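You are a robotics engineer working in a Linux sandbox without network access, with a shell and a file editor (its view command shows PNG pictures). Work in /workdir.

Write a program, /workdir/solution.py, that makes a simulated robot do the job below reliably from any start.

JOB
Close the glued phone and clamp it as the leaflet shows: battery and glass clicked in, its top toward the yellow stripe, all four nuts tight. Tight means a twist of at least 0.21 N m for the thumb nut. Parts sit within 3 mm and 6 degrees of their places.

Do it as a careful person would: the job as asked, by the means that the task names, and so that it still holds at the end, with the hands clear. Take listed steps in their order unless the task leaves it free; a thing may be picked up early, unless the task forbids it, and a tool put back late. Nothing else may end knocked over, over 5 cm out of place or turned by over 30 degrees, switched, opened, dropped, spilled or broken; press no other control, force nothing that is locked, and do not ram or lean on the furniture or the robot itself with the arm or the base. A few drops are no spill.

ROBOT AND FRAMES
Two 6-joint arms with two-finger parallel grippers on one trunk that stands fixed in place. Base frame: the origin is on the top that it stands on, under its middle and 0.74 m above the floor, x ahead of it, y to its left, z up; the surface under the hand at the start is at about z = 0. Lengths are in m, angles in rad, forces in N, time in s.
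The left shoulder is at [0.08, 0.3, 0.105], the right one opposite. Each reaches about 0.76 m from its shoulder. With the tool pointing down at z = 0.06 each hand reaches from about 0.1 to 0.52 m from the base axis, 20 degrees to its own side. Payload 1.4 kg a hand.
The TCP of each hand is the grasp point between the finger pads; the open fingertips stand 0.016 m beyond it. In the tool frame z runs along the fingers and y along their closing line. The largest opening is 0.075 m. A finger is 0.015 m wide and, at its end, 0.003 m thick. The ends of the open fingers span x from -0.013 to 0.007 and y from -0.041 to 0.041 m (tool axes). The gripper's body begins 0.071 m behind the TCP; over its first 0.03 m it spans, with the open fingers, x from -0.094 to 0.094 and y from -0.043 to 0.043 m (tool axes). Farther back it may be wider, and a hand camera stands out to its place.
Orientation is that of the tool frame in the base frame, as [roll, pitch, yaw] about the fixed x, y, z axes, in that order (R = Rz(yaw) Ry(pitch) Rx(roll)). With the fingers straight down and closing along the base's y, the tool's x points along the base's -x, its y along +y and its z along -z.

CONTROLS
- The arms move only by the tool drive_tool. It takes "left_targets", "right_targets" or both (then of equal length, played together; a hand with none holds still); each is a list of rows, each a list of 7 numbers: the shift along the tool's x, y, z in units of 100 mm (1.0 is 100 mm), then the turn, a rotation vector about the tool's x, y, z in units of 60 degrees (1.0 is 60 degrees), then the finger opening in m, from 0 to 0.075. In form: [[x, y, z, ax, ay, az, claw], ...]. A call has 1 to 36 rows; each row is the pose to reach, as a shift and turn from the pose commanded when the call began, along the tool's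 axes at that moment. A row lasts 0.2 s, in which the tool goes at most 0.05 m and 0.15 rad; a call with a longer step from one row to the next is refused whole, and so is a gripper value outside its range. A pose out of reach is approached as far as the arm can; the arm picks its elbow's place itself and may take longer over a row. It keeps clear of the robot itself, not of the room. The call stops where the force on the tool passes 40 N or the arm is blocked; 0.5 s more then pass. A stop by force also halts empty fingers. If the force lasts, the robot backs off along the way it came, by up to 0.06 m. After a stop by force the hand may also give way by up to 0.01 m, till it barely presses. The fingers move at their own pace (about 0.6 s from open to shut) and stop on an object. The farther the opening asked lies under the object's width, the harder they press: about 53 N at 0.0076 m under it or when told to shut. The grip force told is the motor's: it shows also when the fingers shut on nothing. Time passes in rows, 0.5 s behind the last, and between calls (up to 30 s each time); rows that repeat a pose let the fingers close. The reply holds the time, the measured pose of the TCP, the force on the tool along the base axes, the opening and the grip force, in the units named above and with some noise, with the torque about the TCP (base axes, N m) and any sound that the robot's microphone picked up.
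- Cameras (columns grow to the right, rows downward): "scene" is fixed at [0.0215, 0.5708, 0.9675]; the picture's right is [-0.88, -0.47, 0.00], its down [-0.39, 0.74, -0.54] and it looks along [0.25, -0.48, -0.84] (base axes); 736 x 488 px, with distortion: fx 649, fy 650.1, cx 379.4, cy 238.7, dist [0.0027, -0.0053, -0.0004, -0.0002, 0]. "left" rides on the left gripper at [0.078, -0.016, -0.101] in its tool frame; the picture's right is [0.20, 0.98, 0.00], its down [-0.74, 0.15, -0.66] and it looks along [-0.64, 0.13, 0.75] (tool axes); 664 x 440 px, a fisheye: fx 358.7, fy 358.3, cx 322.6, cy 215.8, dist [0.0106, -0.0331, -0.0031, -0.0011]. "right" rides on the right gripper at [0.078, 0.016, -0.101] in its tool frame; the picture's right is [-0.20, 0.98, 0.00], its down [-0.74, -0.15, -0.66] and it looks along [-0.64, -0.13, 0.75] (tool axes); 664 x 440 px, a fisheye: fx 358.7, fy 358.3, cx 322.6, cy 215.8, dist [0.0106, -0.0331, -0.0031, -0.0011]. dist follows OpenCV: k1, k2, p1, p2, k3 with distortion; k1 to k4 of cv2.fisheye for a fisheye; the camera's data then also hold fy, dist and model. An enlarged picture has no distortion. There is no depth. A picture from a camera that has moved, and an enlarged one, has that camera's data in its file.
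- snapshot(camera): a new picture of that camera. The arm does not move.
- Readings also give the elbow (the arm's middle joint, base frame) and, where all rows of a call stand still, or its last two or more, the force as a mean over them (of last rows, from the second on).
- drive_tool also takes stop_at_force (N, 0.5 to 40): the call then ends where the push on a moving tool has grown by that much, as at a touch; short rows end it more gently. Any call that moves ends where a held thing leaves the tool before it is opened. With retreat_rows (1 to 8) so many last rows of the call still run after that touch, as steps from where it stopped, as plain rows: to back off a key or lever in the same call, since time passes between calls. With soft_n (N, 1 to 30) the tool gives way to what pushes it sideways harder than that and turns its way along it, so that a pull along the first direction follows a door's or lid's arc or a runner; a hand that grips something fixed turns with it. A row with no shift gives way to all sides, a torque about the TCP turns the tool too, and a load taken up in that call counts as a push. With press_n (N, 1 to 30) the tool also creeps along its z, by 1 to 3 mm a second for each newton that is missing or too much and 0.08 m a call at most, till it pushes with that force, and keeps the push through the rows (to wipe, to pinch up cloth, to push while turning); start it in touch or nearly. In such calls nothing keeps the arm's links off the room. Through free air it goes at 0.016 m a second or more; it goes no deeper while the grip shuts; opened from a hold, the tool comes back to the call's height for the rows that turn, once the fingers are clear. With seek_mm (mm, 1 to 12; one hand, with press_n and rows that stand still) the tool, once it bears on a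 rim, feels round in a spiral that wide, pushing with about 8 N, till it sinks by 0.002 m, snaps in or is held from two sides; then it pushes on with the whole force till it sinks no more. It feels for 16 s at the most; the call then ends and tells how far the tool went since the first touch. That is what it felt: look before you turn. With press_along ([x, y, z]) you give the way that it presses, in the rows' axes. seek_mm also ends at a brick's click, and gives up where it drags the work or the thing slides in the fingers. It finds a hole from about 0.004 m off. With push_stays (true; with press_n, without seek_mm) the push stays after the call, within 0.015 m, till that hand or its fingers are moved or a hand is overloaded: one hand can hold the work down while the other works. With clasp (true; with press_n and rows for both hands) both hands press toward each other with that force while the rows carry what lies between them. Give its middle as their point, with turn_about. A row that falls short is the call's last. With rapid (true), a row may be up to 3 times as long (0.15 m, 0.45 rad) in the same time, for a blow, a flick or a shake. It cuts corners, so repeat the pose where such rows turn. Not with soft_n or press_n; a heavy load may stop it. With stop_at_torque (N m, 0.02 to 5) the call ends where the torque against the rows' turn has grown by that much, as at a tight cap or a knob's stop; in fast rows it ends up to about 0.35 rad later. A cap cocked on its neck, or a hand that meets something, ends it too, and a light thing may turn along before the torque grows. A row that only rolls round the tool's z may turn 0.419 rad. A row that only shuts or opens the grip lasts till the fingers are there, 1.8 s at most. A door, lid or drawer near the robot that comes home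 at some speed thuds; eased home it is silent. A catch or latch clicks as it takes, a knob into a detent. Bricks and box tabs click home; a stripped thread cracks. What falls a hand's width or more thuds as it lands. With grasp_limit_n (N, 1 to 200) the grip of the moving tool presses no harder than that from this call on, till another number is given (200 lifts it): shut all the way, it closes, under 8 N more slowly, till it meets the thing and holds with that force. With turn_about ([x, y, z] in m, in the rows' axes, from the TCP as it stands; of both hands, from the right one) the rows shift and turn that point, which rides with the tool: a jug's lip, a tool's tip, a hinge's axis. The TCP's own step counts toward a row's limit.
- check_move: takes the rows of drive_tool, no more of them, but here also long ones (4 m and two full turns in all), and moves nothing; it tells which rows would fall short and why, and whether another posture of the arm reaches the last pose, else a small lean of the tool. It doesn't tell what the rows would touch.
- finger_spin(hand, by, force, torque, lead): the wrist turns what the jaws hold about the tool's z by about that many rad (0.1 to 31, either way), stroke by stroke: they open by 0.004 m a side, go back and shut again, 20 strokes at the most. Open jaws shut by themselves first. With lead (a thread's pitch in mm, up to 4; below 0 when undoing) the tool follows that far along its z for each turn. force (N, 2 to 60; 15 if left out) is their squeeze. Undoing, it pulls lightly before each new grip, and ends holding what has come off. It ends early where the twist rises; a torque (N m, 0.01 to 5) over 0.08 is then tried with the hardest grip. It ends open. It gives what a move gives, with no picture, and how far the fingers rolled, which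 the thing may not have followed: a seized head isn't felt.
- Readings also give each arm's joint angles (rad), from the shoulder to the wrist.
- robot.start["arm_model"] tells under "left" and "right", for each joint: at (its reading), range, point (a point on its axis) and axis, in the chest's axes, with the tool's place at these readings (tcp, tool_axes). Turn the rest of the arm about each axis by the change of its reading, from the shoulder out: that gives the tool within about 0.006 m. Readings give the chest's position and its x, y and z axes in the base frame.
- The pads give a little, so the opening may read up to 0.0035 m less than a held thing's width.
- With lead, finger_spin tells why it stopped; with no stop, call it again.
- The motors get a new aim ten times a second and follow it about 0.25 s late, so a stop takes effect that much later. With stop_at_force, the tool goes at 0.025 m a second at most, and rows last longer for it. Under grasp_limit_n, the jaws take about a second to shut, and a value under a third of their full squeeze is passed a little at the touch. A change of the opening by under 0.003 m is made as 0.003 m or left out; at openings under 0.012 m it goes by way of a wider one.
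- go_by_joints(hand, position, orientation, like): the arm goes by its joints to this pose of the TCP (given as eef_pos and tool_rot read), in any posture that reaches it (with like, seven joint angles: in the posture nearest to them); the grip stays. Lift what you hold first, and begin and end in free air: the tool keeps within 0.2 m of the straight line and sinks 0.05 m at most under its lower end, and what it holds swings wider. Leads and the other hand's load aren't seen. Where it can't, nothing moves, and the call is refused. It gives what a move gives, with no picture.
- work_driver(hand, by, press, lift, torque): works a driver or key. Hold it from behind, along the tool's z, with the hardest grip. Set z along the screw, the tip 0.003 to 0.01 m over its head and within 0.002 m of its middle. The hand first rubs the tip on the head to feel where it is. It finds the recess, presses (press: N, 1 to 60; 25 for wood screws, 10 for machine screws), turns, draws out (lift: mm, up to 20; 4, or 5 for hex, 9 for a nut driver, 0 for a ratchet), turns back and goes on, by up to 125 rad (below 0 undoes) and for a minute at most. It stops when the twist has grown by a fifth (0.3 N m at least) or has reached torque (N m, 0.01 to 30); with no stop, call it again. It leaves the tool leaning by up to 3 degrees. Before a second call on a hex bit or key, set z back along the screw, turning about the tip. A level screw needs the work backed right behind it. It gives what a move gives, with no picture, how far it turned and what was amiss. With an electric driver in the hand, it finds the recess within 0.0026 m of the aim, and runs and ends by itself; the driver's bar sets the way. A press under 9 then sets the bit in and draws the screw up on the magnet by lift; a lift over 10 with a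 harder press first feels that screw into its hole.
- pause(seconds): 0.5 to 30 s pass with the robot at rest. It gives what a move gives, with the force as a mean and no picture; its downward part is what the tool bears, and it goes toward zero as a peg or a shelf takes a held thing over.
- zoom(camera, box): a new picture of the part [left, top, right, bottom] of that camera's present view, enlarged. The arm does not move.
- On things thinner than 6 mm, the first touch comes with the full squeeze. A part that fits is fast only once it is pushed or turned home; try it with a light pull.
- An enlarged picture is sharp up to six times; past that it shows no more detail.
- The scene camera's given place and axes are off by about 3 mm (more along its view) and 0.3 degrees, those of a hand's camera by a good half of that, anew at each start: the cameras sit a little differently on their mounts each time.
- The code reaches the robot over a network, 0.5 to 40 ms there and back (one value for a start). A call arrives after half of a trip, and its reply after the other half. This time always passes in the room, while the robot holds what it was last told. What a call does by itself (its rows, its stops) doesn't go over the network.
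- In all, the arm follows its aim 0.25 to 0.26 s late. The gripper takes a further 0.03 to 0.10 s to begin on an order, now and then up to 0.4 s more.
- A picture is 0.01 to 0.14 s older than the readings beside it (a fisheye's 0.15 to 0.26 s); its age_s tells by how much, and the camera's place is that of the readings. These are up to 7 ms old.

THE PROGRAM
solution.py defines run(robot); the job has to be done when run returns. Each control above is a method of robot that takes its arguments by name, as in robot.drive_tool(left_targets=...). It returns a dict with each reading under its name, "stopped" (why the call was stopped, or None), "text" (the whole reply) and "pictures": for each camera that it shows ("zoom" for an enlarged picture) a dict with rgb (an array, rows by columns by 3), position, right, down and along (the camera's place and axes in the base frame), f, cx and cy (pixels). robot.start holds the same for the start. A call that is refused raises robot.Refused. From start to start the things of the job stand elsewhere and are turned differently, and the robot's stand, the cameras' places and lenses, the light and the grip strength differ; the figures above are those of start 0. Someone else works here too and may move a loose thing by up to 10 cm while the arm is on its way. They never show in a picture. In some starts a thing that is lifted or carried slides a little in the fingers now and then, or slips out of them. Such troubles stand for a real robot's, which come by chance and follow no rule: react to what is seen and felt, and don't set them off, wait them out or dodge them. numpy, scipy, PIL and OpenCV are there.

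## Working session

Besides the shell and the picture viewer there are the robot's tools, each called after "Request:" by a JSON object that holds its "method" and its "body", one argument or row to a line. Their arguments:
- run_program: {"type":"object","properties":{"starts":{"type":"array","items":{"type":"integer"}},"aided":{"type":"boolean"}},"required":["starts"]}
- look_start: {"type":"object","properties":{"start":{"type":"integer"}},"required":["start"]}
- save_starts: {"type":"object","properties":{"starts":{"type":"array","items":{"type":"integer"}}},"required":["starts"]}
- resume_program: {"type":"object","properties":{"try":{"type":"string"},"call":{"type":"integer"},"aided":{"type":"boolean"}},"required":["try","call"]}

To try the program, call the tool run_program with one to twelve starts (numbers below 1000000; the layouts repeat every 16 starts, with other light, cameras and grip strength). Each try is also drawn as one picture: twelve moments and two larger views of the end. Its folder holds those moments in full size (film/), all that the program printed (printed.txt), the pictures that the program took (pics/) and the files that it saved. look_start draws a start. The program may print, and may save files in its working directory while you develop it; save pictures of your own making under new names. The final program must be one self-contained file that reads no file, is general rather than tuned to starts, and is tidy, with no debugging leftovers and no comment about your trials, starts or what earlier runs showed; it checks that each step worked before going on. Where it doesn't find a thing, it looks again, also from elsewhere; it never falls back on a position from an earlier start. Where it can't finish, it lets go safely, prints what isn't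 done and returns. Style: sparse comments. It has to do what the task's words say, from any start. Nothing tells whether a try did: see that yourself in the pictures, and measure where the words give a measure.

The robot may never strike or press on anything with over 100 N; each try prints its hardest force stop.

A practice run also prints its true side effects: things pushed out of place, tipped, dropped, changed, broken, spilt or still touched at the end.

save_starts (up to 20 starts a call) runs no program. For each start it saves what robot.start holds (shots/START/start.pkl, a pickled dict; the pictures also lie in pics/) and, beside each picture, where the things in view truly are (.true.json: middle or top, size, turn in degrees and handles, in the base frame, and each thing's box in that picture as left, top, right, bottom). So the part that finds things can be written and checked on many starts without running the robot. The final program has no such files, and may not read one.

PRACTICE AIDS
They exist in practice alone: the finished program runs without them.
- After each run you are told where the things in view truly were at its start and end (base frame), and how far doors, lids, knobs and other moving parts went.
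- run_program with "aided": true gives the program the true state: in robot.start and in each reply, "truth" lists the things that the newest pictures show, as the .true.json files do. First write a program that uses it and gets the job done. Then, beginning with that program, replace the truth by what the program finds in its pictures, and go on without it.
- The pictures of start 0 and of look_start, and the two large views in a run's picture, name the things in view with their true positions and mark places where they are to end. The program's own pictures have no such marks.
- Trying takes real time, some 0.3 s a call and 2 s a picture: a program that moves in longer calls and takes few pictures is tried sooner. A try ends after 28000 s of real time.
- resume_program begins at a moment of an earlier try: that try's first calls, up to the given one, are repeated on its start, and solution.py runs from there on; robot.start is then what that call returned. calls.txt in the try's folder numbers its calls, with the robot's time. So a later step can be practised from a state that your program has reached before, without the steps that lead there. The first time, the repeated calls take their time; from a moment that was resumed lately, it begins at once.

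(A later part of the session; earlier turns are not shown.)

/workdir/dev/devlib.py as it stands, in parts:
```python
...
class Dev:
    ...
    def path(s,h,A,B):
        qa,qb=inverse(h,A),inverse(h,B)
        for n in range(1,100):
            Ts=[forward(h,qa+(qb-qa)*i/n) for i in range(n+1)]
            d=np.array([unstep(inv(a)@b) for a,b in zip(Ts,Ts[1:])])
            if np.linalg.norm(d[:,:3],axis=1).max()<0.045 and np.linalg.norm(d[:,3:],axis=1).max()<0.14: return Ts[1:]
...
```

```bash
cd /workdir && cat src/h_job.py
```

```text
# ---------------------------------------------------------------- choosing what to move, and how

LOOSE_ROOM = 5 * MM

# A part is taken as turned by way_in; it goes to a slot as turned by way_out or, with no slot, to that pose on the table.
Move = namedtuple("Move", "cost part arm grip way_in slot way_out")


def cheapest(moves):
    return min(filter(None, moves), key=lambda move: move.cost, default=None)


class Planner(Survey):
    def __init__(self, robot):
        super().__init__(robot)
        self.slots = [Slot(CRADLE, -50.7, 0, 15.4, 180, 22.5, 15, 0.7), Slot(CRADLE, 50.7, 0, 15.4, 0, 22.5, 15, 0.7),
                      Slot(PHONE, 0, 0, 23, 0, 38, 23, 0.9), Slot(BATTERY, 2, 0, 26.3, 0, 26.3, 27.2, 0.55),
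                      Slot(GLASS, 0, 0, 30, 0, 36.5, 31, 0.7), Slot(PAD, 0, 0, 32.6, 0, 38, 32.6, 0.8)]
        self.slots += [Slot(SLEEVE, x, y, 15.4, 0, STUD_TOP, 21, 0.6) for x, y in STUDS]
        self.slots += [Slot(BAR, x, 0, 43.5, 0, STUD_TOP, 44.5, 0.6) for x in (-42, 42)]
        self.slots += [Slot(NUT, x, y, 53.6, 0, STUD_TOP, 58, 0.45) for x, y in STUDS]
        self.phone, self.failed = self.slots[2], Counter()

    def above(self, slot, lift):
        """The pose of a part lifted from its place; battery and glass go by the phone."""
        T = slot.pose
        if slot.kind in (BATTERY, GLASS):
            T = flat(*self.phone.seat[:2, 3], 0, yaw_of(self.phone.seat)) @ T
        return self.base.pose @ raised(T, lift)

    def options(self, target, T, grips, lift, terrain, room=None, onward=0):
        """For each arm and grip: the lowest strain at a part or slot over its like turns, and that turn.

        The hand must be able to go on clockwise by onward such turns, and had better manage one more."""
        kind, found = target.kind, {}
        for arm in self.arms:
            for grip in grips if norm((T[:3, 3] - ROOT[arm.name])[:2]) < 0.7 else ():
                cost = strain(arm, T @ kind.alike @ grip.pose, lift, grip.width + (room or grip.room), terrain)
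                if onward:
                    cost = np.max([np.roll(cost, k) for k in range(onward + 1)], 0) + np.isinf(np.roll(cost, onward + 1))
                if np.isfinite(cost.min()):
                    extra = grip.cost / 2 + DETOUR * self.failed[target, arm, grip]
                    found[arm, grip] = (cost.min() + extra, kind.alike[cost.argmin()])
        return found

    def takes(self, part, without=(), cramped=False):
        """A cramped grip may let a fingertip touch down. Places where the fingers snagged are shunned from the second time on."""
        terrain = self.terrain(without=[part, *without], more=part.snags if len(part.snags) > 2 else ())
        T = raised(terrain.resting(part), cramped * MM)
        return self.options(part, T, kind_grips(part.kind, True) if cramped else kind_grips(part.kind), 20 * MM, terrain)

    def gives(self, slot, terrain):
        T, lift = self.above(slot, slot.drop), slot.entry + 6 * MM - slot.drop
        return self.options(slot, T, kind_grips(slot.kind), lift, terrain, LOOSE_ROOM, 2 * (slot.kind is NUT))

    def put_down(self, part, takes, gives=None, avoid=None, tipped=np.eye(4)):
        """The easiest move to a free pose on the table from which one of the grips in gives can take the part on."""
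        def costs(options, room, terrain):
            keys = [k for arm in self.arms for k in sorted((k for k in options if k[0] is arm), key=lambda k: options[k][0])[:6]]
            return keys, np.array([options[arm, grip][0] + strain(arm, poses @ grip.pose, 20 * MM, grip.width + room, terrain)
                                   for arm, grip in keys])

        if not takes or gives == {}:
            return None
        terrain, size = self.terrain(without=[part], more=self.mats), part.kind.size
        outline = np.array([(x, y, 0) for x in np.linspace(-size[0], size[0], int(size[0] / 0.009) + 2)
                            for y in np.linspace(-size[1], size[1], int(size[1] / 0.009) + 2)])
        spots = self.spots[self.on_table(self.spots, part.kind.radius + 0.03)]
        if avoid is not None:
            spots = spots[np.linalg.norm(spots - avoid.pose[:3, 3], axis=1) > avoid.kind.radius + part.kind.radius + 0.07]
        poses = (np.array([shift(*p) for p in spots])[:, None] @ NUT.alike).reshape(-1, 4, 4)
        poses = np.concatenate([some[terrain.clearance(some, outline, 12) > -MM] for some in np.array_split(poses, 20)])
        if not len(poses):
            return None
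        extra = np.linalg.norm(poses[:, :3, 3] - part.pose[:3, 3], axis=1) * 2
        extra += np.concatenate([terrain.clearance(some, outline, 28) < -MM for some in np.array_split(poses, 20)])
        poses = poses @ tipped
        for ground in (None, terrain):
            keys, there = costs(takes, LOOSE_ROOM, ground)
            total = extra + there.min(0) + costs(gives or takes, part.kind.room, ground)[1].min(0)
            order = np.argsort(total)[:300]
            poses, extra, best = poses[order], extra[order], keys[there[:, order[0]].argmin()]
        return Move(total.min() + DETOUR, part, *best, takes[best][1], None, poses[0]) if np.isfinite(total.min()) else None

    def stand_up(self, part, without):
        """A toppled part is taken with the hand leaning one way, and set down nearly upright with it leaning the other."""
        tipped = turn("y", -(75 if part.kind.turns > 2 else 70) * DEG)
        tipped = raised(tipped, -apply(tipped, part.kind.shape.points)[:, 2].min())
        steep = {(arm, grip): (0.0, None) for arm in self.arms for grip in kind_grips(part.kind)
                 if tilt_of(tipped @ grip.pose) > 139 * DEG}
        takes = self.takes(part, without)
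        move = self.put_down(part, {key: takes[key] for key in takes if key in steep}, tipped=tipped)
        return move or (self.put_down(part, takes, steep) if part.moves < 3 else None)

    def plan(self, parts, slots, without=()):
        """The easiest move toward one of the slots: straight there, or first to a handier pose on the table."""
        if parts[0].kind in TOPPLED:
            return self.stand_up(parts[0], without)
        terrain = self.terrain(without=[*without, *(p for p in parts if p.pose[2, 3] > STAND + 2 * MM)])
        gives = {slot: self.gives(slot, terrain) for slot in slots}
        takes = {part: self.takes(part, without) for part in parts}
        best = cheapest(Move(takes[part][key][0] + cost, part, *key, takes[part][key][1], slot, way)
                        for part in parts for slot in slots for key, (cost, way) in gives[slot].items() if key in takes[part])
        if best and (best.cost < DETOUR or best.part.moves):
            return best
        anywhere = dict(sorted((item for slot in slots for item in gives[slot].items()), key=lambda item: -item[1][0]))
        return cheapest([best] + [self.put_down(part, takes[part], anywhere) for part in parts if part.moves < 3])

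    def make_way(self, parts, slots):
        """The move of a neighbour that is in the way, or else of a part out of its cramped place."""
        pairs = [(part, other) for part in parts for other in self.lying() if other not in (part, self.base)]
        for part, other in sorted(pairs, key=lambda p: norm((p[0].pose - p[1].pose)[:2, 3]) - p[1].kind.radius)[:5]:
            if other.moves < 3 and self.plan([part], slots, [other]):
                move = self.put_down(other, self.takes(other), avoid=part)
                if move:
                    return move
        return cheapest(self.put_down(part, self.takes(part, cramped=True)) for part in parts if part.moves < 3)

    def choose(self, kind):
        """The next move for this kind; a part that has toppled or fallen onto the clamp comes first."""
        slots = [s for s in self.slots if s.kind is kind and not s.part]
        parts = [p for p in self.lying() if p.kind.upright is kind]
        groups = [[p] for p in parts if p.kind is not kind or p.pose[2, 3] > STAND + 2 * MM and len(parts) > 1]
        for group in filter(None, groups + [[p for p in parts if [p] not in groups]]):
            move = self.plan(group, slots) or self.make_way(group, slots)
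            if move:
                return move
        return None


# ---------------------------------------------------------------- taking and placing

class Handling(Planner):
    def widest(self, T, least):
        """The full opening if the fingers have room for it at this pose."""
        return WIDE_OPEN if self.terrain().clearance(T, hand_cloud(WIDE_OPEN), 5) > MM else least

    def take(self, move):
        part, arm, grip = move.part, move.arm, move.grip

        def goal(lift=0.0):
            return raised(part.pose @ move.way_in @ grip.pose, lift)

        def sight(**options):
            if part not in self.parts or not self.look(arm, part, **options):
                self.forget(part)
                arm.bar(arm.reach(goal()))
                raise Trouble(f"the {part.kind.name} isn't where it was")

        above = part.kind.height - apply(grip.pose, [0, 0, TIP])[2] + 8 * MM
        jaws = min(grip.width + grip.room, WIDE_OPEN)
        self.travel(arm, goal(above + 14 * MM), self.widest(goal(above + 14 * MM), jaws), goal())
        known = set(self.parts)
        self.spot(arm, [k for k in KINDS if any(s.kind is k and not s.part for s in self.slots)])
        sight(tries=10)
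        if set(self.parts) - known:
            raise Trouble("there is a new part nearby")
        arm.glide(goal(above), jaws=jaws)
        sight()
        arm.settle(goal(above), [1.5, 1.5, 3, 1.5, 1.5, 1.5])
        arm.glide(goal(1.5 * MM), 6 * MM)
        sight()
        arm.settle(goal(), [1.2, 1.2, part.kind.give, 0.9, 0.9, 1.2])
        held = inv(arm.pose) @ part.pose @ move.way_in
        if norm(arm.miss(goal(), (0, 0, TIP))[:3]) < 4 * MM:
            arm.set_jaws(0.0, rest=3)
        else:
            part.snags += [apply(arm.pose, [0, y, TIP]) + MM * np.c_[rect(-3, 3, -3, 3), [0] * 4] for y in (-jaws / 2, jaws / 2)]
        if abs(arm.opening - grip.width + 1.5 * MM) > 3.5 * MM:
            self.failed[part, arm, grip] += 1
            raise Trouble("missed the grip")
        arm.held, arm.grip = part, shift(0, -apply(held @ grip.pose, [0, 0, TIP])[1], 0) @ held
        arm.glide(raised(arm.pose, 18 * MM), 5 * MM)

    def let_go(self, arm):
        arm.held = None
        arm.set_jaws(min(arm.opening + 1.5 * MM + LOOSE_ROOM, WIDE_OPEN))
        self.withdraw(arm)

    def withdraw(self, arm):
        arm.glide(raised(arm.pose, 16 * MM), 4 * MM, rest=0)
        clear = raised(arm.pose, 20 * MM)
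        arm.glide(clear, 8 * MM, self.widest(clear, arm.jaws))

    def set_down(self, arm, T):
        """Lowers the held part till the table stops it."""
        part = arm.held
        self.travel(arm, raised(T, 30 * MM) @ inv(arm.grip), then=raised(T, -8 * MM) @ inv(arm.grip))
        self.review(arm, self.wire.picture(arm.name))
        for lift in (8, 2, -1, -4, -7, -10, -14):
            goal = raised(T, lift * MM) @ inv(arm.grip)
            arm.glide(goal, 4 * MM)
            if lift < 0 and arm.miss(goal, arm.grip[:3, 3])[2] < -3 * MM:
                break
        here = arm.pose @ arm.grip
        part.put(flat(*here[:2, 3], 0, yaw_of(here)), ON_TABLE)
        part.moves += 1
        self.let_go(arm)
        if not self.look(arm, part, tries=10):
            self.forget(part)

    def see_base(self, arm, focus=None, **options):
        seen = self.look(arm, self.base, focus, **options)
        if not seen:
            self.forget(self.base)
            raise Trouble("the base isn't where it was")
        return seen

    def sight_load(self, arm, slot, slip):
        """Sees the held part and the clamp in one view."""
        extra = {self.phone.part: 2 * AS_SEEN} if slot.kind is BATTERY else {}
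        for slip, tries in ((slip, 8 if slip > 1 else 3), (5, 24)):
            here = arm.pose @ arm.grip
            focus = np.vstack([apply(raised(here, z), slot.kind.shape.points) for z in (0, -12 * MM)])
            seen = self.see_base(arm, focus, slip=slip, extra=extra, tries=tries)
            if seen[arm.held].support > 0.5:
                for part in extra:
                    part.slot.seat = seen[part].local
                return
        raise Trouble("can't see the part in the hand")

    def offset(self, arm, slot, way):
        """How the held part lies to its place, in mm and degrees."""
        return unstep(inv(self.above(slot, 0) @ way) @ arm.pose @ arm.grip) / UNITS

    def line_up(self, arm, slot, way, lift, height=1.5):
        yaw = 30 if slot.kind in (SLEEVE, NUT) else slot.tolerance / slot.kind.radius * MM / DEG
        for attempt in range(5):
            self.sight_load(arm, slot, 0.7)
            tolerance = np.array([slot.tolerance, slot.tolerance, height, 1.2, 1.2, yaw]) * (1 + 0.1 * attempt)
            if arm.settle(self.above(slot, lift) @ way @ inv(arm.grip), tolerance, arm.grip[:3, 3], tries=5) == 0:
                break

    def insert(self, arm, slot, way):
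        def go(lift, pace):
            goal = self.above(slot, lift) @ way @ inv(arm.grip)
            arm.glide(goal, pace)
            return -arm.miss(goal, arm.grip[:3, 3])[2]

        clear = max(slot.entry + 14 * MM, STUD_TOP * MM + 6 * MM - slot.pose[2, 3])
        self.travel(arm, self.above(slot, clear) @ way @ inv(arm.grip))
        self.sight_load(arm, slot, 2.0)
        for _ in range(5):
            go(slot.entry + 3 * MM, 6 * MM)
            self.line_up(arm, slot, way, slot.entry + 3 * MM)
            if slot.entry - slot.drop < 10 * MM or go(slot.entry - 6 * MM, 3 * MM) < 3.5 * MM:
                go(slot.drop, 4 * MM)
                if slot.kind is BATTERY:
                    self.line_up(arm, slot, way, slot.drop + 0.3 * MM, 0.8)
                self.sight_load(arm, slot, 1.0)
                off = self.offset(arm, slot, way)
                if off[2] < slot.drop / MM + 2.5 and norm(off[:2]) < 2.5:
                    return
        raise Trouble("the part won't go in")

    def assign(self, part, slot, way, lift=0.0):
        slot.part, part.slot, slot.seat = part, slot, inv(self.base.pose) @ self.above(slot, lift) @ way
        slot.tries = 0

    def overlook(self, slot, fresh):
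        """An arm whose camera has the slot in view: the one that is there, or the easiest to bring."""
        T = self.base.pose @ slot.seat
        for arm in self.arms:
            if arm.busy and not fresh and norm((arm.pose - T)[:2, 3]) < 0.04:
                return arm
        terrain, choices = self.terrain(), []
        for arm in self.arms:
            for tilt in TILTS:
                poses = np.array([tool_down([*T[:2, 3], 0.1], a, tilt) for a in np.arange(0, 360, 30) * DEG])
                costs = strain(arm, poses, 0, WIDE_OPEN, terrain) + (tilt / (18 * DEG)) ** 2
                costs += 3 * np.array([norm(rotvec(inv(arm.pose) @ P)) < 0.7 for P in poses]) * arm.busy
                choices.append((costs.min(), arm, poses[costs.argmin()]))
        _, arm, goal = min(choices, key=lambda c: c[0])
        self.travel(arm, goal, WIDE_OPEN)
        return arm

    def see_seat(self, arm, slot, spread, tries=8):
        """How the slot's part lies to its place (mm, degrees), or None if it isn't seen."""
        focus = apply(self.base.pose @ slot.seat, slot.kind.shape.points)
        seen = self.see_base(arm, focus, extra={slot.part: spread}, tries=tries)
        if seen[slot.part].support < 0.6:
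            return None
        slot.seat = seen[slot.part].local
        offs = [unstep(inv(self.above(slot, 0) @ way) @ self.base.pose @ slot.seat) / UNITS for way in slot.kind.alike]
        return min(offs, key=lambda off: abs(off[5]))

    def inspect(self, slot):
        """Makes sure that a part sits in its place and returns how; otherwise the part counts as loose again."""
        highest = {BATTERY: 2.0, PAD: 2.5, BAR: 2.5, NUT: 7.0}.get(slot.kind, 1.3)
        for fresh in (False, True):
            arm = self.overlook(slot, fresh)
            for spread, tries in ((SEATED, 8), (ASKEW, 24)):
                off = self.see_seat(arm, slot, np.r_[spread[:5], 8] if slot.kind is NUT else spread, tries)
                if off is not None and norm(off[:2]) < 2.2 and off[2] < highest and norm(off[3:5]) < 3:
                    if abs(off[5]) < 4 or slot.kind.turns > 2:
                        return off
        part = self.vacate(slot)
        if off is None:
            self.forget(part)
        raise Trouble(f"the {slot.kind.name} doesn't sit right")

    def vacate(self, slot):
        part = slot.part
        part.put(self.base.pose @ slot.seat, SEATED * 2)
        slot.part = part.slot = None
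        return part
```

```bash
cd /workdir && cat src/i_fasten.py
```

```text
# ---------------------------------------------------------------- clicking in and screwing down

CLICK = 1.5 * MM
PITCH = 1 * MM
NUT_RESTS, NUT_RUNS = 5.7 * MM, 0.15 * MM
NUT_ROOM = 11 * MM
TIGHT = 0.35
NOTCH = 5 * DEG


class Fastening(Handling):
    def __init__(self, robot):
        super().__init__(robot)
        self.drag = {arm: [0.05] for arm in self.arms}

    def press(self, slot, x):
        """Pushes on the part with the fingertips, harder and harder till it snaps."""
        def goal(lift):
            return self.base.pose @ slot.seat @ shift(x, 0, slot.kind.height + lift) @ grip.pose

        terrain, choices = self.terrain(without=[slot.part]), []
        for arm in self.arms:
            for grip in (Grip((0, 0, 0, yaw, 13, 0), tilt) for yaw in range(0, 360, 30) for tilt in TILTS):
                cost = strain(arm, goal(0)[None], 20 * MM, grip.width, terrain)[0] + 2 * grip.cost + 0.3 * (not arm.busy)
                if np.isfinite(cost) and leeway(arm.loaded(arm.joints(goal(0)), -36 * UP)) > 0:
                    choices.append((cost, arm, grip))
        if not choices:
            raise Trouble("out of reach")
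        _, arm, grip = min(choices, key=lambda c: c[0])
        self.travel(arm, goal(30 * MM), grip.width)
        self.see_base(arm)
        arm.glide(goal(4 * MM), 6 * MM)
        self.see_base(arm)
        arm.settle(goal(4 * MM), [1.5, 1.5, 2, 2, 2, 4])
        arm.glide(goal(-2 * MM), 2 * MM)
        touch, push = inverse(arm.name, arm.reading), 0.0
        for level in (8, 12, 16, 20, 23, 26, 29, 32, 34):
            start, push = push, push + np.clip(level - arm.force[2], 1, 9)
            if arm.send([arm.loaded(touch, -f * UP) for f in (*np.linspace(start, push, 3), push, push)]):
                push = 0.0
            if not push or "snap" in self.wire.sounds:
                break
        arm.send([arm.loaded(touch, -f * UP) for f in np.linspace(push, -2, 6)])
        self.withdraw(arm)

    def click_in(self, slot):
        """Presses till the part is heard to snap and seen to have sunk; a part that won't is placed anew."""
        while True:
            off = self.inspect(slot)
            if off[2] < (-0.3 if "snap" in self.wire.sounds else -1.1):
                break
            if slot.tries == 3 or slot.kind is BATTERY and np.abs(off[:2]).max() > 1.3:
                self.vacate(slot)
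                raise Trouble(f"the {slot.kind.name} won't click in")
            self.wire.sounds, slot.tries = "", slot.tries + 1
            self.press(slot, (0, 18 * MM, -18 * MM)[slot.tries - 1])
            slot.seat = raised(slot.seat, -CLICK * (1 if "snap" in self.wire.sounds else 0.3))
        self.wire.sounds = ""

    def spans(self, arm, grip, slot, terrain):
        """For each like turn of the nut, how far the hand can turn on clockwise from there."""
        yaws = yaw_of(slot.seat) + np.arange(0, 2 * np.pi - NOTCH / 2, NOTCH)
        poses = self.above(slot, 0) @ np.array([turn("z", yaw) for yaw in yaws]) @ grip.pose
        able = np.isfinite(strain(arm, poses, 20 * MM, grip.width + NUT_ROOM, terrain))
        spans = np.cumprod([np.roll(able, k) for k in range(len(yaws))], 0)[1:].sum(0) * NOTCH
        return yaws[::6], spans[::6]

    def twist(self, arm, grip, slot, start, end, **options):
        """Turns the hand about a stud from one (yaw, lift) to another."""
        start, end = np.array(start), np.array(end)
        pace = 0.33 if abs(grip.tilt) < 6 * DEG else 0.2
        steps = (start + s * (end - start) for s in easing(abs(end - start)[0] / pace))
        way = [arm.joints(self.above(slot, lift) @ turn("z", yaw) @ grip.pose) for yaw, lift in steps]
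        return arm.attempt(way, rapid=True, **options)

    def engage(self, move):
        """Starts the thread with the nut still in the grip that brought it."""
        arm, slot = move.arm, move.slot
        self.assign(arm.held, slot, move.way_out, NUT_RESTS)
        arm.held = None
        yaws, spans = self.spans(arm, move.grip, slot, self.terrain(without=[slot.part]))
        span = np.clip(spans[0], 60 * DEG, 150 * DEG)
        sunk = span / (2 * np.pi) * PITCH
        self.twist(arm, move.grip, slot, (yaws[0], slot.drop), (yaws[0] - span, slot.drop - sunk), stop_at_torque=0.3)
        slot.seat = raised(slot.seat, -sunk) @ turn("z", -span)
        arm.set_jaws(move.grip.width + NUT_ROOM, rest=1)
        self.withdraw(arm)

    def stroke(self, arm, grip, slot, first, last, lift, free):
        """Turns the gripped nut fast while it is free to sink, then by steps; returns the yaw reached and the twist."""
        def at(yaw):
            return yaw, lift - (first - yaw) / (2 * np.pi) * PITCH - (1 * MM if lift > NUT_RESTS - 0.6 * MM else 0)

        yaw, twist = max(last, first - free / PITCH * 2 * np.pi), 0.0
        if yaw < first and self.twist(arm, grip, slot, at(first), at(yaw), stop_at_torque=0.3):
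            now = yaw_of(inv(self.base.pose) @ arm.pose @ inv(grip.pose))
            return first - np.clip(wrap(first - now - 2) + 2, 0, first - last), twist
        if yaw == last and lift > 1.5 * MM:
            self.drag[arm].append(arm.torque[2])
        while yaw > last and twist < TIGHT:
            yaw, before = max(last, yaw - np.clip((TIGHT + 0.05 - twist) / 0.02, 3, 15) * DEG), yaw
            if self.twist(arm, grip, slot, at(before), at(yaw)):
                break
            twist = arm.torque[2] - np.median(self.drag[arm])
        return yaw, twist

    def tighten(self, slot):
        lift, terrain, choices = self.inspect(slot)[2] * MM, self.terrain(without=[slot.part]), []
        for arm in self.arms:
            for grip in kind_grips(NUT):
                yaws, spans = self.spans(arm, grip, slot, terrain)
                span = (spans.max() / DEG + 1) // 30 * 30
                worth = span - 90 * (span < 60) - 25 * grip.cost - 3 * abs(grip.tilt) / DEG + 20 * arm.busy
                choices += [(worth, arm, grip, yaws[spans.argmax()], span * DEG)] if span else []
        if not choices:
            raise Trouble("out of reach")
        _, arm, grip, first, span = max(choices, key=lambda c: c[0])
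        last = first - span

        def ready(height):
            return self.above(slot, lift + height) @ turn("z", first) @ grip.pose

        self.travel(arm, ready(24 * MM), grip.width + NUT_ROOM)
        self.see_base(arm)
        arm.settle(ready(20 * MM), [1.5, 1.5, 5, 2, 2, 3])
        arm.glide(ready(0), 5 * MM)
        idle, lowest, seen, yaw = 0.0, lift, np.inf, last
        while idle < 800 * DEG:
            if lift < max(seen - 0.9 * MM, 1.2 * MM) or idle > 400 * DEG:
                off = self.see_seat(arm, slot, np.array([0.4, 0.4, 0.7, 0.3, 0.3, 8]), 6)
                if off is None:
                    raise Trouble("can't see the nut")
                lift = seen = off[2] * MM
                if lift < lowest - 0.3 * MM:
                    idle, lowest = 0.0, lift
            arm.settle(ready(0.8 * MM), [1.4, 1.4, 2.4, 1.5, 1.5, 3], tries=4)
            arm.set_jaws(0.0, rest=1)
            if abs(arm.opening - grip.width + 1 * MM) > 3.5 * MM:
                raise Trouble("missed the grip")
            free = max(lift - NUT_RUNS, 0) if yaw < last + DEG else 0.0
            yaw, twist = self.stroke(arm, grip, slot, first, last, lift, free)
            lift -= (first - yaw) / (2 * np.pi) * PITCH
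            slot.seat = raised(slot.pose, lift) @ turn("z", yaw)
            arm.set_jaws(grip.width + NUT_ROOM, rest=1)
            if twist >= TIGHT:
                self.withdraw(arm)
                if self.inspect(slot)[2] > 0.8:
                    raise Trouble("the nut jams above the bar")
                return
            idle += max(first - yaw, 60 * DEG)
            if self.twist(arm, grip, slot, (yaw, lift), (first, lift)):
                raise Trouble("the hand is blocked")
        raise Trouble("the nut doesn't go down")


# ---------------------------------------------------------------- the job

class Job(Fastening):
    def __init__(self, robot):
        super().__init__(robot)
        self.move = None

    def advance(self, kind):
        """One step toward having all parts of this kind in place."""
        self.seek(BASE)
        if self.move and self.move.arm.held:
            self.unload()
        slot = next((s for s in self.slots if s.kind is kind and s.part and not s.done), None)
        if slot:
            {BATTERY: self.click_in, GLASS: self.click_in, NUT: self.tighten}.get(kind, self.inspect)(slot)
            slot.done = True
            return
        self.seek(kind)
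        move = self.move = self.choose(kind)
        if not move:
            for part in [p for p in self.lying() if p.kind.upright is kind]:
                self.forget(part)
            raise Trouble(f"can't get at the {kind.name}")
        self.take(move)
        if not move.slot:
            return self.set_down(move.arm, move.way_out)
        self.failed[move.slot, move.arm, move.grip] += 1
        self.insert(move.arm, move.slot, move.way_out)
        if kind is NUT:
            return self.engage(move)
        self.assign(move.part, move.slot, move.way_out)
        self.wire.sounds = ""
        self.let_go(move.arm)

    def unload(self):
        """Puts what is in the hand on the table."""
        move = self.move
        move.part.pose = move.arm.pose @ move.arm.grip
        aside = self.put_down(move.part, {(move.arm, move.grip): (0.0, None)})
        if not aside:
            raise Stuck(f"no room to put the {move.part.kind.name} down")
        self.set_down(move.arm, aside.way_out)

    def recover(self):
        """Gets the hands free after a step went wrong, and notes a part that has slipped out."""
        self.wire.pause()
        move = self.move
        if move and move.arm.held and move.arm.opening < move.grip.width - 5 * MM:
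            move.part.pose, move.arm.held = move.arm.pose @ move.arm.grip, None
            self.dropped.add(move.part.kind.upright)
            if move.slot and norm((move.part.pose - self.above(move.slot, 0))[:2, 3]) < 8 * MM:
                self.assign(move.part, move.slot, move.way_out, NUT_RESTS * (move.slot.kind is NUT))
            else:
                self.forget(move.part)
        for arm in self.arms:
            if arm.held:
                arm.glide(raised(arm.pose, max(0.09 - arm.pose[2, 3], 0)), 5 * MM)
            elif arm.busy and arm.pose[2, 3] < 0.1:
                self.let_go(arm)

    def persist(self, action, done):
        reason = "no headway"
        for _ in range(14):
            try:
                for _ in range(12):
                    if done():
                        return
                    action()
            except Stuck:
                raise
            except Trouble as trouble:
                reason = trouble
                try:
                    self.recover()
                except Trouble:
                    continue
        raise Stuck(reason)

    def complete(self):
        for k, slot in enumerate(self.slots):
            self.persist(lambda: self.advance(slot.kind), lambda: sum(s.done for s in self.slots) > k)

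    def assemble(self):
        self.persist(self.survey, lambda: self.surveyed)
        self.complete()
        # A nut may have slackened as the other end of its bar was drawn down.
        for slot in self.slots[-4:]:
            slot.done = False
        self.complete()

    def retire(self):
        """Leaves the hands empty and clear of the work."""
        try:
            self.persist(self.unload, lambda: not any(arm.held for arm in self.arms))
            self.persist(self.park_both, lambda: not any(arm.busy for arm in self.arms))
        except Stuck as trouble:
            print(f"The hands aren't clear: {trouble}.")


def run(robot):
    job = Job(robot)
    try:
        job.assemble()
    except Trouble as trouble:
        print(f"Stopped: {trouble}. Not done:", ", ".join(s.kind.name for s in job.slots if not s.done))
    else:
        print("The phone is closed and clamped.")
    job.retire()
```

```bash
cd /workdir && cat > dev/contact.py <<'EOF'
import sys, glob, os, json, cv2, numpy as np
run, a, b, n = sys.argv[1], int(sys.argv[2]), int(sys.argv[3]), int(sys.argv[4])
pat = sys.argv[5] if len(sys.argv) > 5 else 'left,right'
fs = [(int(os.path.basename(f).split('_')[0]), f) for p in pat.split(',') for f in glob.glob(f'runs/{run}/pics/*_{p}.png')]
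fs = sorted(f for f in fs if a <= f[0] <= b)
if len(fs) > n:
    fs = [fs[int(i)] for i in np.linspace(0, len(fs) - 1, n)]
cols = 6 if n > 16 else 4 if n > 6 else 3
w = 1560 // cols; h = w * 2 // 3
tiles = []
for k, f in fs:
    im = cv2.resize(cv2.imread(f), (w, h), interpolation=cv2.INTER_AREA)
    cv2.putText(im, os.path.basename(f)[:-4], (3, 14), 0, 0.5, (0, 0, 0), 3); cv2.putText(im, os.path.basename(f)[:-4], (3, 14), 0, 0.5, (0, 255, 255), 1)
    tiles.append(im)
while len(tiles) % cols: tiles.append(np.zeros_like(tiles[0]))
cv2.imwrite('/tmp/a.png', np.vstack([np.hstack(tiles[i:i + cols]) for i in range(0, len(tiles), cols)]))
EOF
awk '$2>600 && $2<604 || $2>2120 && $2<2126' runs/033_start306/calls.txt; ls runs/033_start306/pics | sed 's/_.*//' | sort -n | tail -1; python3 dev/contact.py 033_start306 500 2200 48
```

```text
585 600.3 s drive_tool
586 600.3 s check_move
2221 2121.1 s drive_tool
2222 2122.1 s pause
2223 2122.2 s snapshot
2224 2122.2 s zoom
2225 2123.6 s drive_tool
2226 2123.7 s zoom
2227 2124.8 s drive_tool
3275
```

View /tmp/a.png

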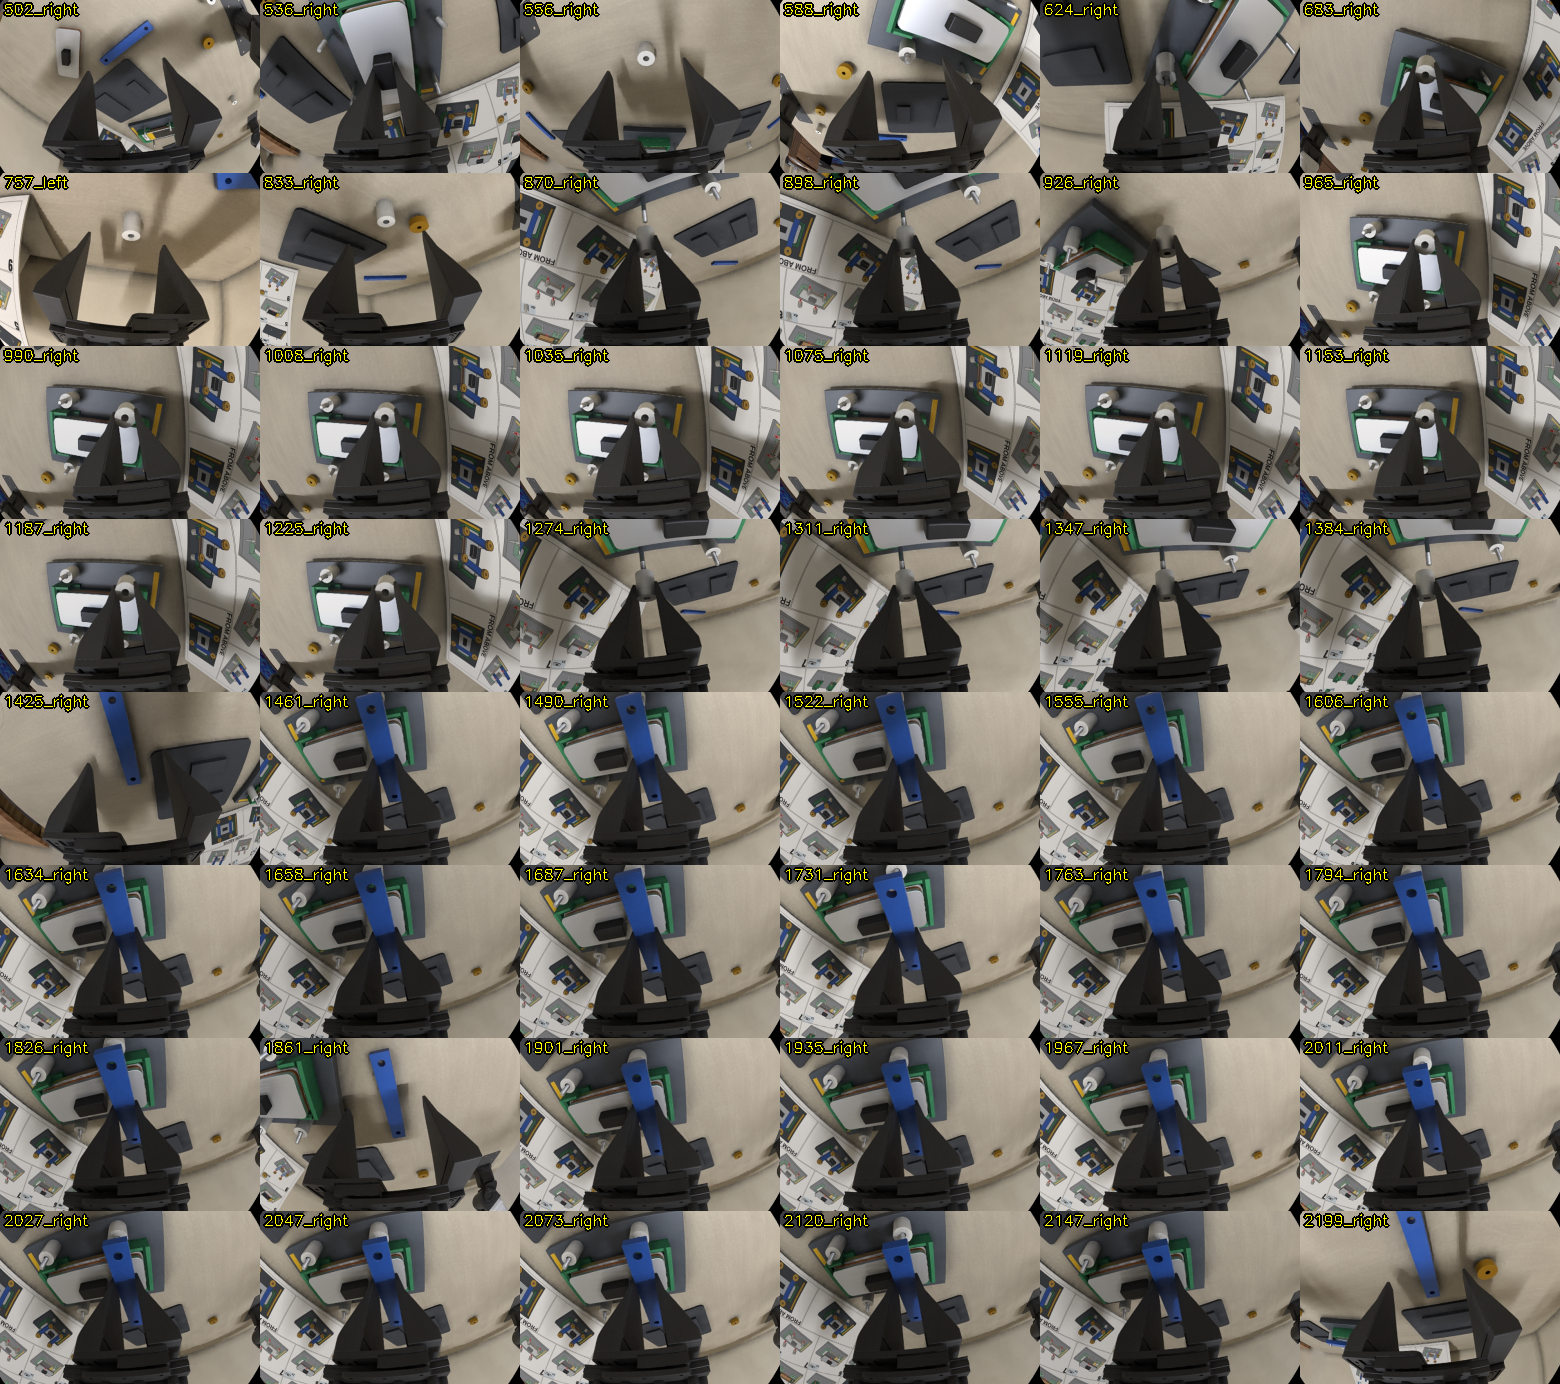

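```bash
cd /workdir && cp solution.py dev/final_v3.py && cp -r src dev/src_v3 && python3 dev/contact.py 033_start302 520 1900 36
```

```text
(no output)
```

View /tmp/a.png

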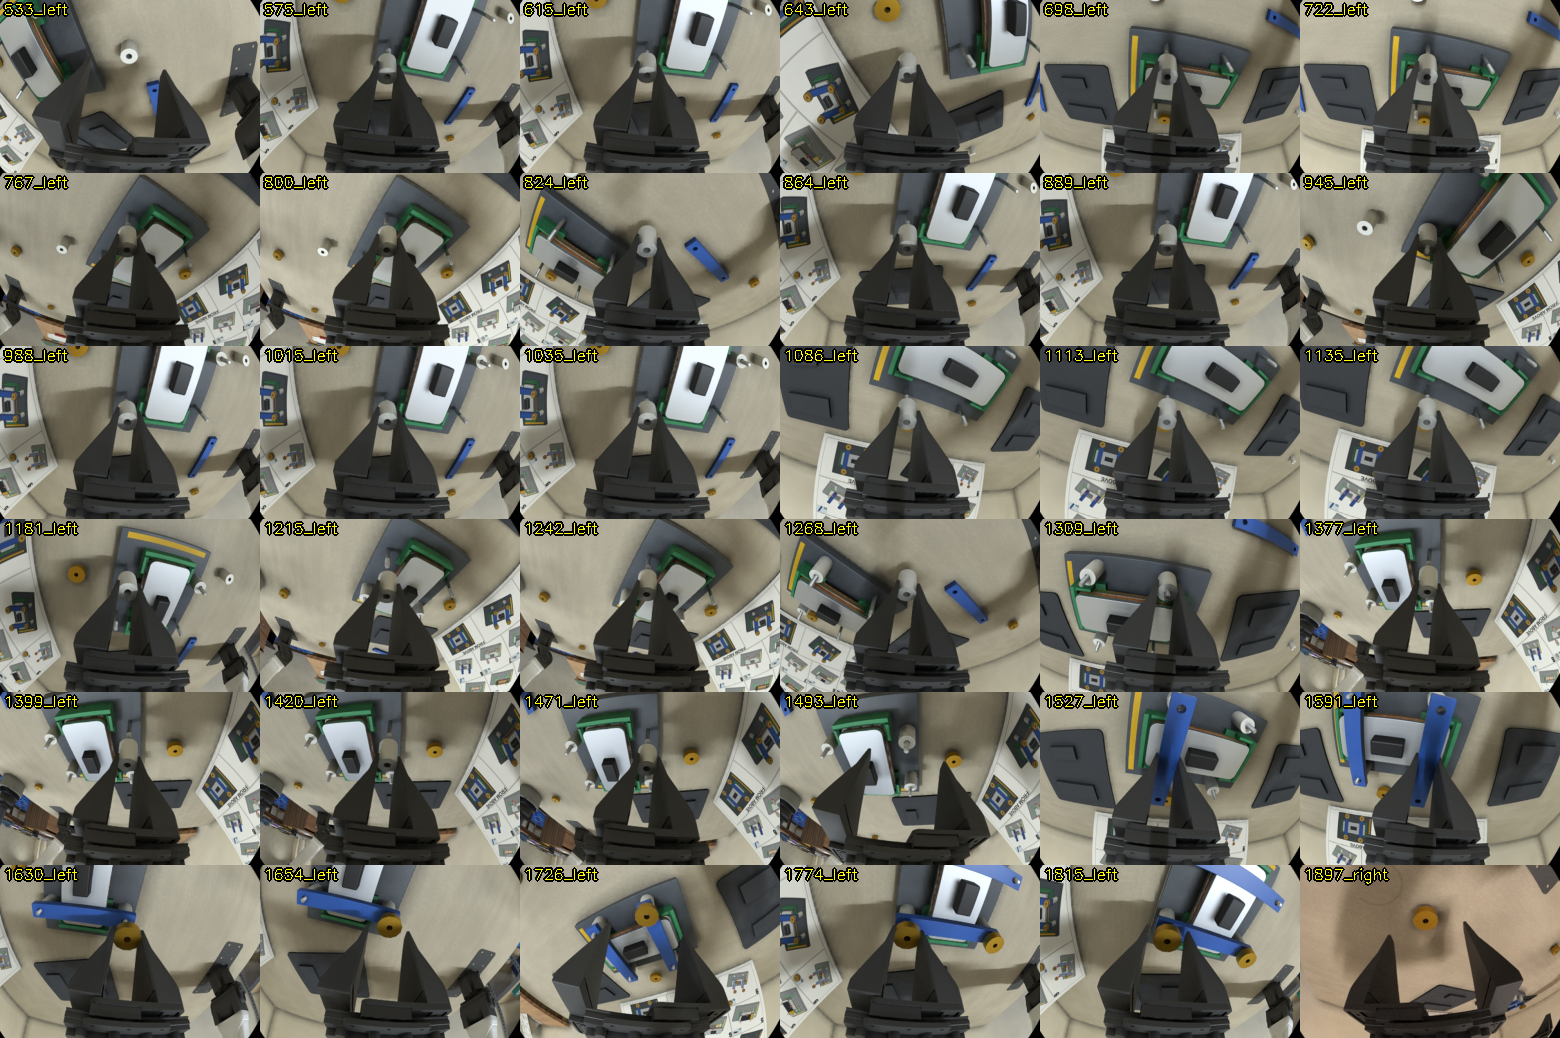

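```bash
cd /workdir && cat src/d_arm.py
```

```text
# ---------------------------------------------------------------- what is believed about cameras, arms and parts

class Trouble(Exception):
    """A step went wrong and may be tried again."""


class Stuck(Trouble):
    """Trying again won't help."""


class Belief:
    """Joint covariance of the errors of all arms, cameras and parts (an error-state Kalman filter)."""

    def __init__(self):
        self.P = np.zeros((0, 0))

    def add(self, sigma):
        self.P = np.pad(self.P, (0, len(sigma)))
        index = np.arange(len(self.P) - len(sigma), len(self.P))
        self.loosen(index, sigma)
        return index

    def loosen(self, index, sigma, keep=1.0):
        self.P[index] *= np.reshape(keep, (-1, 1))
        self.P[:, index] *= keep
        self.P[index, index] += np.square(sigma)

    def sight_line(self, eye, part):
        """The part's pose in the camera, and how that depends on all errors."""
        def seen_with(dx):
            return inv(eye.camera(eye.x + dx)) @ part.pose

        T, eps = seen_with(0), 1e-5
        H = np.zeros((6, len(self.P)))
        H[:, eye.index] = np.transpose([unstep(inv(T) @ seen_with(eps * e)) for e in np.eye(len(eye.x))]) / eps
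        H[:, part.index] = np.eye(6)
        return T, H

    def expect(self, eye, part):
        """The part's pose in the camera, how far it may be off, and what an offset tells about all errors."""
        T, H = self.sight_line(eye, part)
        spread = np.linalg.cholesky(H @ self.P @ H.T + np.diag((UNITS * eye.noise) ** 2))
        return T, spread, np.linalg.solve(spread, H @ self.P).T

    def pin(self, eye, part, yaw):
        """Takes it as known in which direction the camera has the part and, within yaw, how it is turned."""
        T, H = self.sight_line(eye, part)
        ray = np.r_[unit(inv(T)[:3, 3]), 0, 0, 0]
        doubt = np.diag((UNITS * [3, 3, 3, 100, 100, yaw]) ** 2) + np.outer(ray, ray)
        self.P -= self.P @ H.T @ np.linalg.solve(H @ self.P @ H.T + doubt, H @ self.P)


class SceneCamera:
    name, held = "scene", None
    noise = np.array([0.4, 0.4, 0.4, 0.1, 0.1, 0.1])

    def __init__(self, belief, picture):
        self.mount = picture.pose
        self.x = np.zeros(6)
        self.index = belief.add(UNITS * [3, 3, 5, 0.3, 0.3, 0.3])

    def camera(self, x=None):
        return self.mount @ step(self.x if x is None else x)

    def absorb(self, dx):
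        self.x = self.x + dx


class Part:
    def __init__(self, belief, kind, T, sigma):
        self.belief, self.kind, self.pose = belief, kind, T
        self.index = belief.add(UNITS * sigma)
        self.slot, self.moves, self.snags = None, 0, []

    def put(self, T, sigma):
        self.pose, self.snags = T, []
        self.belief.loosen(self.index, UNITS * sigma, keep=0.0)

    def absorb(self, dx):
        self.pose = self.pose @ step(dx)


# ---------------------------------------------------------------- an arm

PLAY = DEG * np.array([0.2, 0.1, 0.1, 0.15, 0.17, 0.12])
LAG = DEG * np.array([0.2, 0.4, 0.42, 0.35, 0.35, 0.3])
JITTER = DEG * np.array([0.09, 0.15, 0.17, 0.14, 0.12, 0.14])
WANDER = 0.15 * DEG
STIFFNESS = np.array([80, 80, 80, 10, 10, 10])
Q_MID = np.array([0.0, 0.5, 1.5, 1.2, 0.0, 0.0])
JOINT_SETS = [np.flatnonzero([k >> j & 1 for j in range(6)]) for k in range(1, 64)]
WIDE_OPEN = 0.075


class Wire:
    """The line to the robot; keeps its newest readings."""

    def __init__(self, robot):
        self.robot, self.readings, self.sounds = robot, robot.start, ""

    def call(self, control, **args):
        try:
            reply = getattr(self.robot, control)(**args)
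        except self.robot.Refused as refusal:
            raise Trouble(f"{control} refused: {refusal}")
        if "t" in reply:
            self.readings = reply
            self.sounds += str(reply.get("heard") or "")
        return reply

    def pause(self):
        self.call("pause", seconds=0.5)

    def picture(self, camera, box=None):
        if box is None:
            return Picture(self.call("snapshot", camera=camera)["pictures"][camera])
        return Picture(self.call("zoom", camera=camera, box=[int(round(v)) for v in box])["pictures"]["zoom"])


class Arm:
    """Moves in true poses. Its errors x are: stand, joint offsets, joint gains, passing joint errors, tool."""
    noise = np.array([0.12, 0.12, 0.12, 0.06, 0.06, 0.06])

    def __init__(self, wire, belief, name, picture):
        self.wire, self.belief, self.name = wire, belief, name
        self.command = self.reading
        self.link = inverse(name, self.reading)
        self.mount = inv(self.reading) @ picture.pose
        self.jaws = self.opening
        self.x = np.zeros(30)
        self.index = belief.add(np.r_[UNITS * [1.5, 1.5, 1.5, 0.15, 0.15, 0.15], DEG * np.array([1.5, 2, 2, 2.5, 1.5, 3]),
                                      DEG * np.array([0.3, 0.8, 0.8, 0.8, 0.3, 0.3]), [WANDER] * 6,
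                                      UNITS * [1, 1, 1, 0.2, 0.2, 0.2]])
        self.held = self.grip = None
        self.busy, self.stowed, self.barred = True, False, np.zeros((0, 6))

    @property
    def reading(self):
        r = self.wire.readings
        return pose(Rotation.from_euler("xyz", r[self.name + "_tool_rot"]).as_matrix(), r[self.name + "_eef_pos"])

    @property
    def opening(self):
        return self.wire.readings[self.name + "_opening"]

    @property
    def force(self):
        r = self.wire.readings
        return np.array(r.get(self.name + "_mean force", r[self.name + "_wrist_force"]))

    @property
    def torque(self):
        return np.array(self.wire.readings[self.name + "_wrist_torque"])

    @property
    def pose(self):
        return self.model(self.link, self.x)

    @staticmethod
    def true(q, x):
        return q + x[6:12] + x[12:18] * (q - Q_MID) + x[18:24]

    def model(self, q, x):
        return step(x[:6]) @ forward(self.name, self.true(q, x)) @ step(x[24:])

    def joints(self, T):
        x = self.x
        q = inverse(self.name, inv(step(x[:6])) @ T @ inv(step(x[24:])))
        return (q - x[6:12] - x[18:24] + x[12:18] * Q_MID) / (1 + x[12:18])

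    def camera(self, x=None):
        return self.model(self.link, self.x if x is None else x) @ self.mount

    def absorb(self, dx):
        self.x = self.x + dx

    def hand(self, seen=False, spread=None):
        """Palm and fingers as bodies before the hand's camera."""
        palm = Body(PALM, inv(self.mount), spread=spread, seen=False, margin=1.2 * MM)
        return [palm] + [Body(FINGERS[g], shift(0, g * self.opening / 2, 0), palm, seen=seen, margin=1.2 * MM)
                         for g in (1, -1)]

    def note(self, way):
        """Takes up the gear play along the way gone and ages the passing errors."""
        before, q = self.link, inverse(self.name, self.reading)
        for aim in way:
            self.link = np.clip(self.link, aim - PLAY - LAG, aim + PLAY + LAG)
        self.link = np.clip(self.link, q - PLAY, q + PLAY)
        moved = np.abs(np.diff([before, *way, self.link], axis=0)).sum(0) if len(way) > 4 else np.abs(self.link - before)
        keep = np.exp(-moved / (12 * DEG)) * (1 - 0.1 * np.minimum(moved / (0.3 * DEG), 1))
        self.x[18:24] *= keep
        self.belief.loosen(self.index[18:24], WANDER * np.sqrt(1 - keep ** 2), keep)

    def bar(self, q):
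        self.barred = np.vstack([self.barred, q])

    def setbacks(self, q):
        """How often the arm has failed to get to about these postures."""
        return (np.abs(q[..., None, :] - self.barred).max(-1) < 9 * DEG).sum(-1)

    def order(self, control, rows, **options):
        steps = np.array([unstep(inv(self.command) @ forward(self.name, q)) for q, _ in rows])
        # A check takes the turns literally, so they must run on past half a turn.
        for before, now in zip(steps[:, 3:], steps[1:, 3:]) if control == "check_move" else ():
            now += unit(now) * 2 * np.pi * np.round((before - now) @ unit(now) / (2 * np.pi))
        targets = np.c_[steps / (UNITS * ([100] * 3 + [60] * 3)), np.clip([width for _, width in rows], 0, WIDE_OPEN)]
        return self.wire.call(control, **{self.name + "_targets": targets.tolist()}, **options)

    def allows(self, way, jaws):
        some = np.linspace(0, len(way) - 1, min(len(way), 36)).round().astype(int)
        return "fall short" not in self.order("check_move", [(way[k], jaws) for k in some])["text"]

    def stay(self):
        """After a row has fallen short the commanded pose isn't known; this makes it the measured one."""
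        r = self.wire.readings
        self.bar(self.link)
        self.wire.call("go_by_joints", hand=self.name, position=r[self.name + "_eef_pos"],
                       orientation=r[self.name + "_tool_rot"], like=r[self.name + "_joint angles"])

    def send(self, aims, jaws=None, **options):
        """Plays joint aims as rows; returns why the robot stopped, if it did."""
        jaws = np.broadcast_to(self.jaws if jaws is None else jaws, len(aims))
        rows, last, q = [], self.command, inverse(self.name, self.command)
        for aim, width in zip(aims, jaws):
            d = unstep(inv(last) @ forward(self.name, aim))
            n = int(max(norm(d[:3]) / 0.045, norm(d[3:]) / 0.146) / (3 if options.get("rapid") else 1)) + 1
            rows += [(q + (aim - q) * k / n, width) for k in range(1, n + 1)]
            last, q = forward(self.name, aim), aim
        while rows:
            count = len(rows) if len(rows) <= 36 else min(36, len(rows) - 4)
            batch, rows = rows[:count], rows[count:]
            reply = self.order("drive_tool", batch, **options)
            short = "out of reach" in reply["text"]
            stopped = reply["stopped"] or short and "out of reach"
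            self.jaws = batch[-1][1]
            self.command = self.reading if stopped else forward(self.name, batch[-1][0])
            self.note([] if stopped else [q for q, _ in batch])
            if short:
                self.stay()
            if stopped:
                return stopped
        return None

    def aims(self, way):
        """Joint aims that run ahead of a way by the friction's lag; idle joints keep their aim."""
        lead = np.clip((inverse(self.name, self.command) - self.link) / (PLAY + LAG), -1, 1)
        aims = []
        for a, b in zip([self.link, *way], way):
            lead = np.clip(lead + (b - a) / (0.08 * DEG), -1, 1)
            aims.append(np.clip(b + lead * (PLAY + LAG), Q_LOW, Q_HIGH))
        return aims

    def attempt(self, way, jaws=None, rest=2, **options):
        if np.isnan(way).any():
            raise Trouble("out of reach")
        aims = self.aims(way)
        return self.send(aims + aims[-1:] * rest, jaws, **options)

    def follow(self, way, jaws=None, rest=2):
        stopped = self.attempt(way, jaws, rest)
        if stopped:
            raise Trouble(stopped)

    def reach(self, T):
        """Joint angles for this pose, leaning the tool about its tip as little as the joints demand."""
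        tip = apply(T, [0, 0, TIP])
        axis = unit(np.cross(tip - ROOT[self.name], UP))
        leans = DEG * np.r_[np.arange(0, 10, 0.25), np.arange(10, 60), -np.arange(0.25, 10, 0.25), -np.arange(10, 40)]
        poses = np.tile(shift(*tip), (len(leans), 1, 1))
        poses[:, :3, :3] = Rotation.from_rotvec(np.outer(leans, axis)).as_matrix() @ T[:3, :3]
        q = self.joints(poses @ shift(0, 0, -TIP))
        return q[np.argmax(np.minimum(leeway(q), 1.2 * DEG) - 0.001 * np.abs(leans))]

    def line(self, goal, pace=10 * MM):
        start = self.pose
        d = unstep(inv(start) @ goal)
        n = int(max(norm(d[:3]) / pace, norm(d[3:]) / 0.12)) + 1
        return [self.reach(blend(start, goal, k / n)) for k in range(1, n + 1)]

    def loaded(self, q, force):
        """The joint aim that makes the fingertips push with this force when they are held at q."""
        return q + jacobian(self.name, q, (0, 0, TIP))[:3].T @ force / STIFFNESS

    def glide(self, goal, pace=10 * MM, jaws=None, rest=2):
        self.follow(self.line(goal, pace), jaws, rest)

    def set_jaws(self, width, rest=2):
        stopped = self.send([inverse(self.name, self.command)] * (1 + rest), width)
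        if stopped:
            raise Trouble(stopped)

    def miss(self, goal, point):
        now = self.pose
        return np.r_[apply(goal, point) - apply(now, point), rotvec(goal @ inv(now))]

    def settle(self, goal, tolerance, point=(0, 0, TIP), tries=8):
        """Nudges as few joints as will do till a point of the tool is within tolerance (mm, degrees; base axes)."""
        tolerance, boost = UNITS * tolerance, np.zeros(6)
        leaning = self.model(self.reach(goal), self.x)
        goal = shift(*(apply(goal, point) - apply(leaning, point))) @ leaning
        for done in range(tries):
            miss = self.miss(goal, point) / tolerance
            if np.abs(miss).max() < 1:
                return done
            J = jacobian(self.name, self.link, point) / tolerance[:, None]
            best = (np.inf, None, None)
            for joints in JOINT_SETS:
                dq = np.linalg.lstsq(J[:, joints], miss, rcond=None)[0]
                cost = norm(miss - J[:, joints] @ dq) ** 2 + norm(J[:, joints] * JITTER[joints]) ** 2
                best = min(best, (cost, joints, dq), key=lambda b: b[0])
            _, joints, dq = best
            aim, before = inverse(self.name, self.command), self.link
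            aim[joints] = before[joints] + dq + np.sign(dq) * (PLAY + LAG + boost)[joints]
            stopped = self.send([np.clip(aim, Q_LOW, Q_HIGH)] * 3)
            if stopped:
                raise Trouble(stopped)
            stuck = (self.link - before)[joints] / dq < 0.35
            boost[joints] = np.where(stuck, boost[joints] + 0.1 * DEG, 0)
        return tries
```

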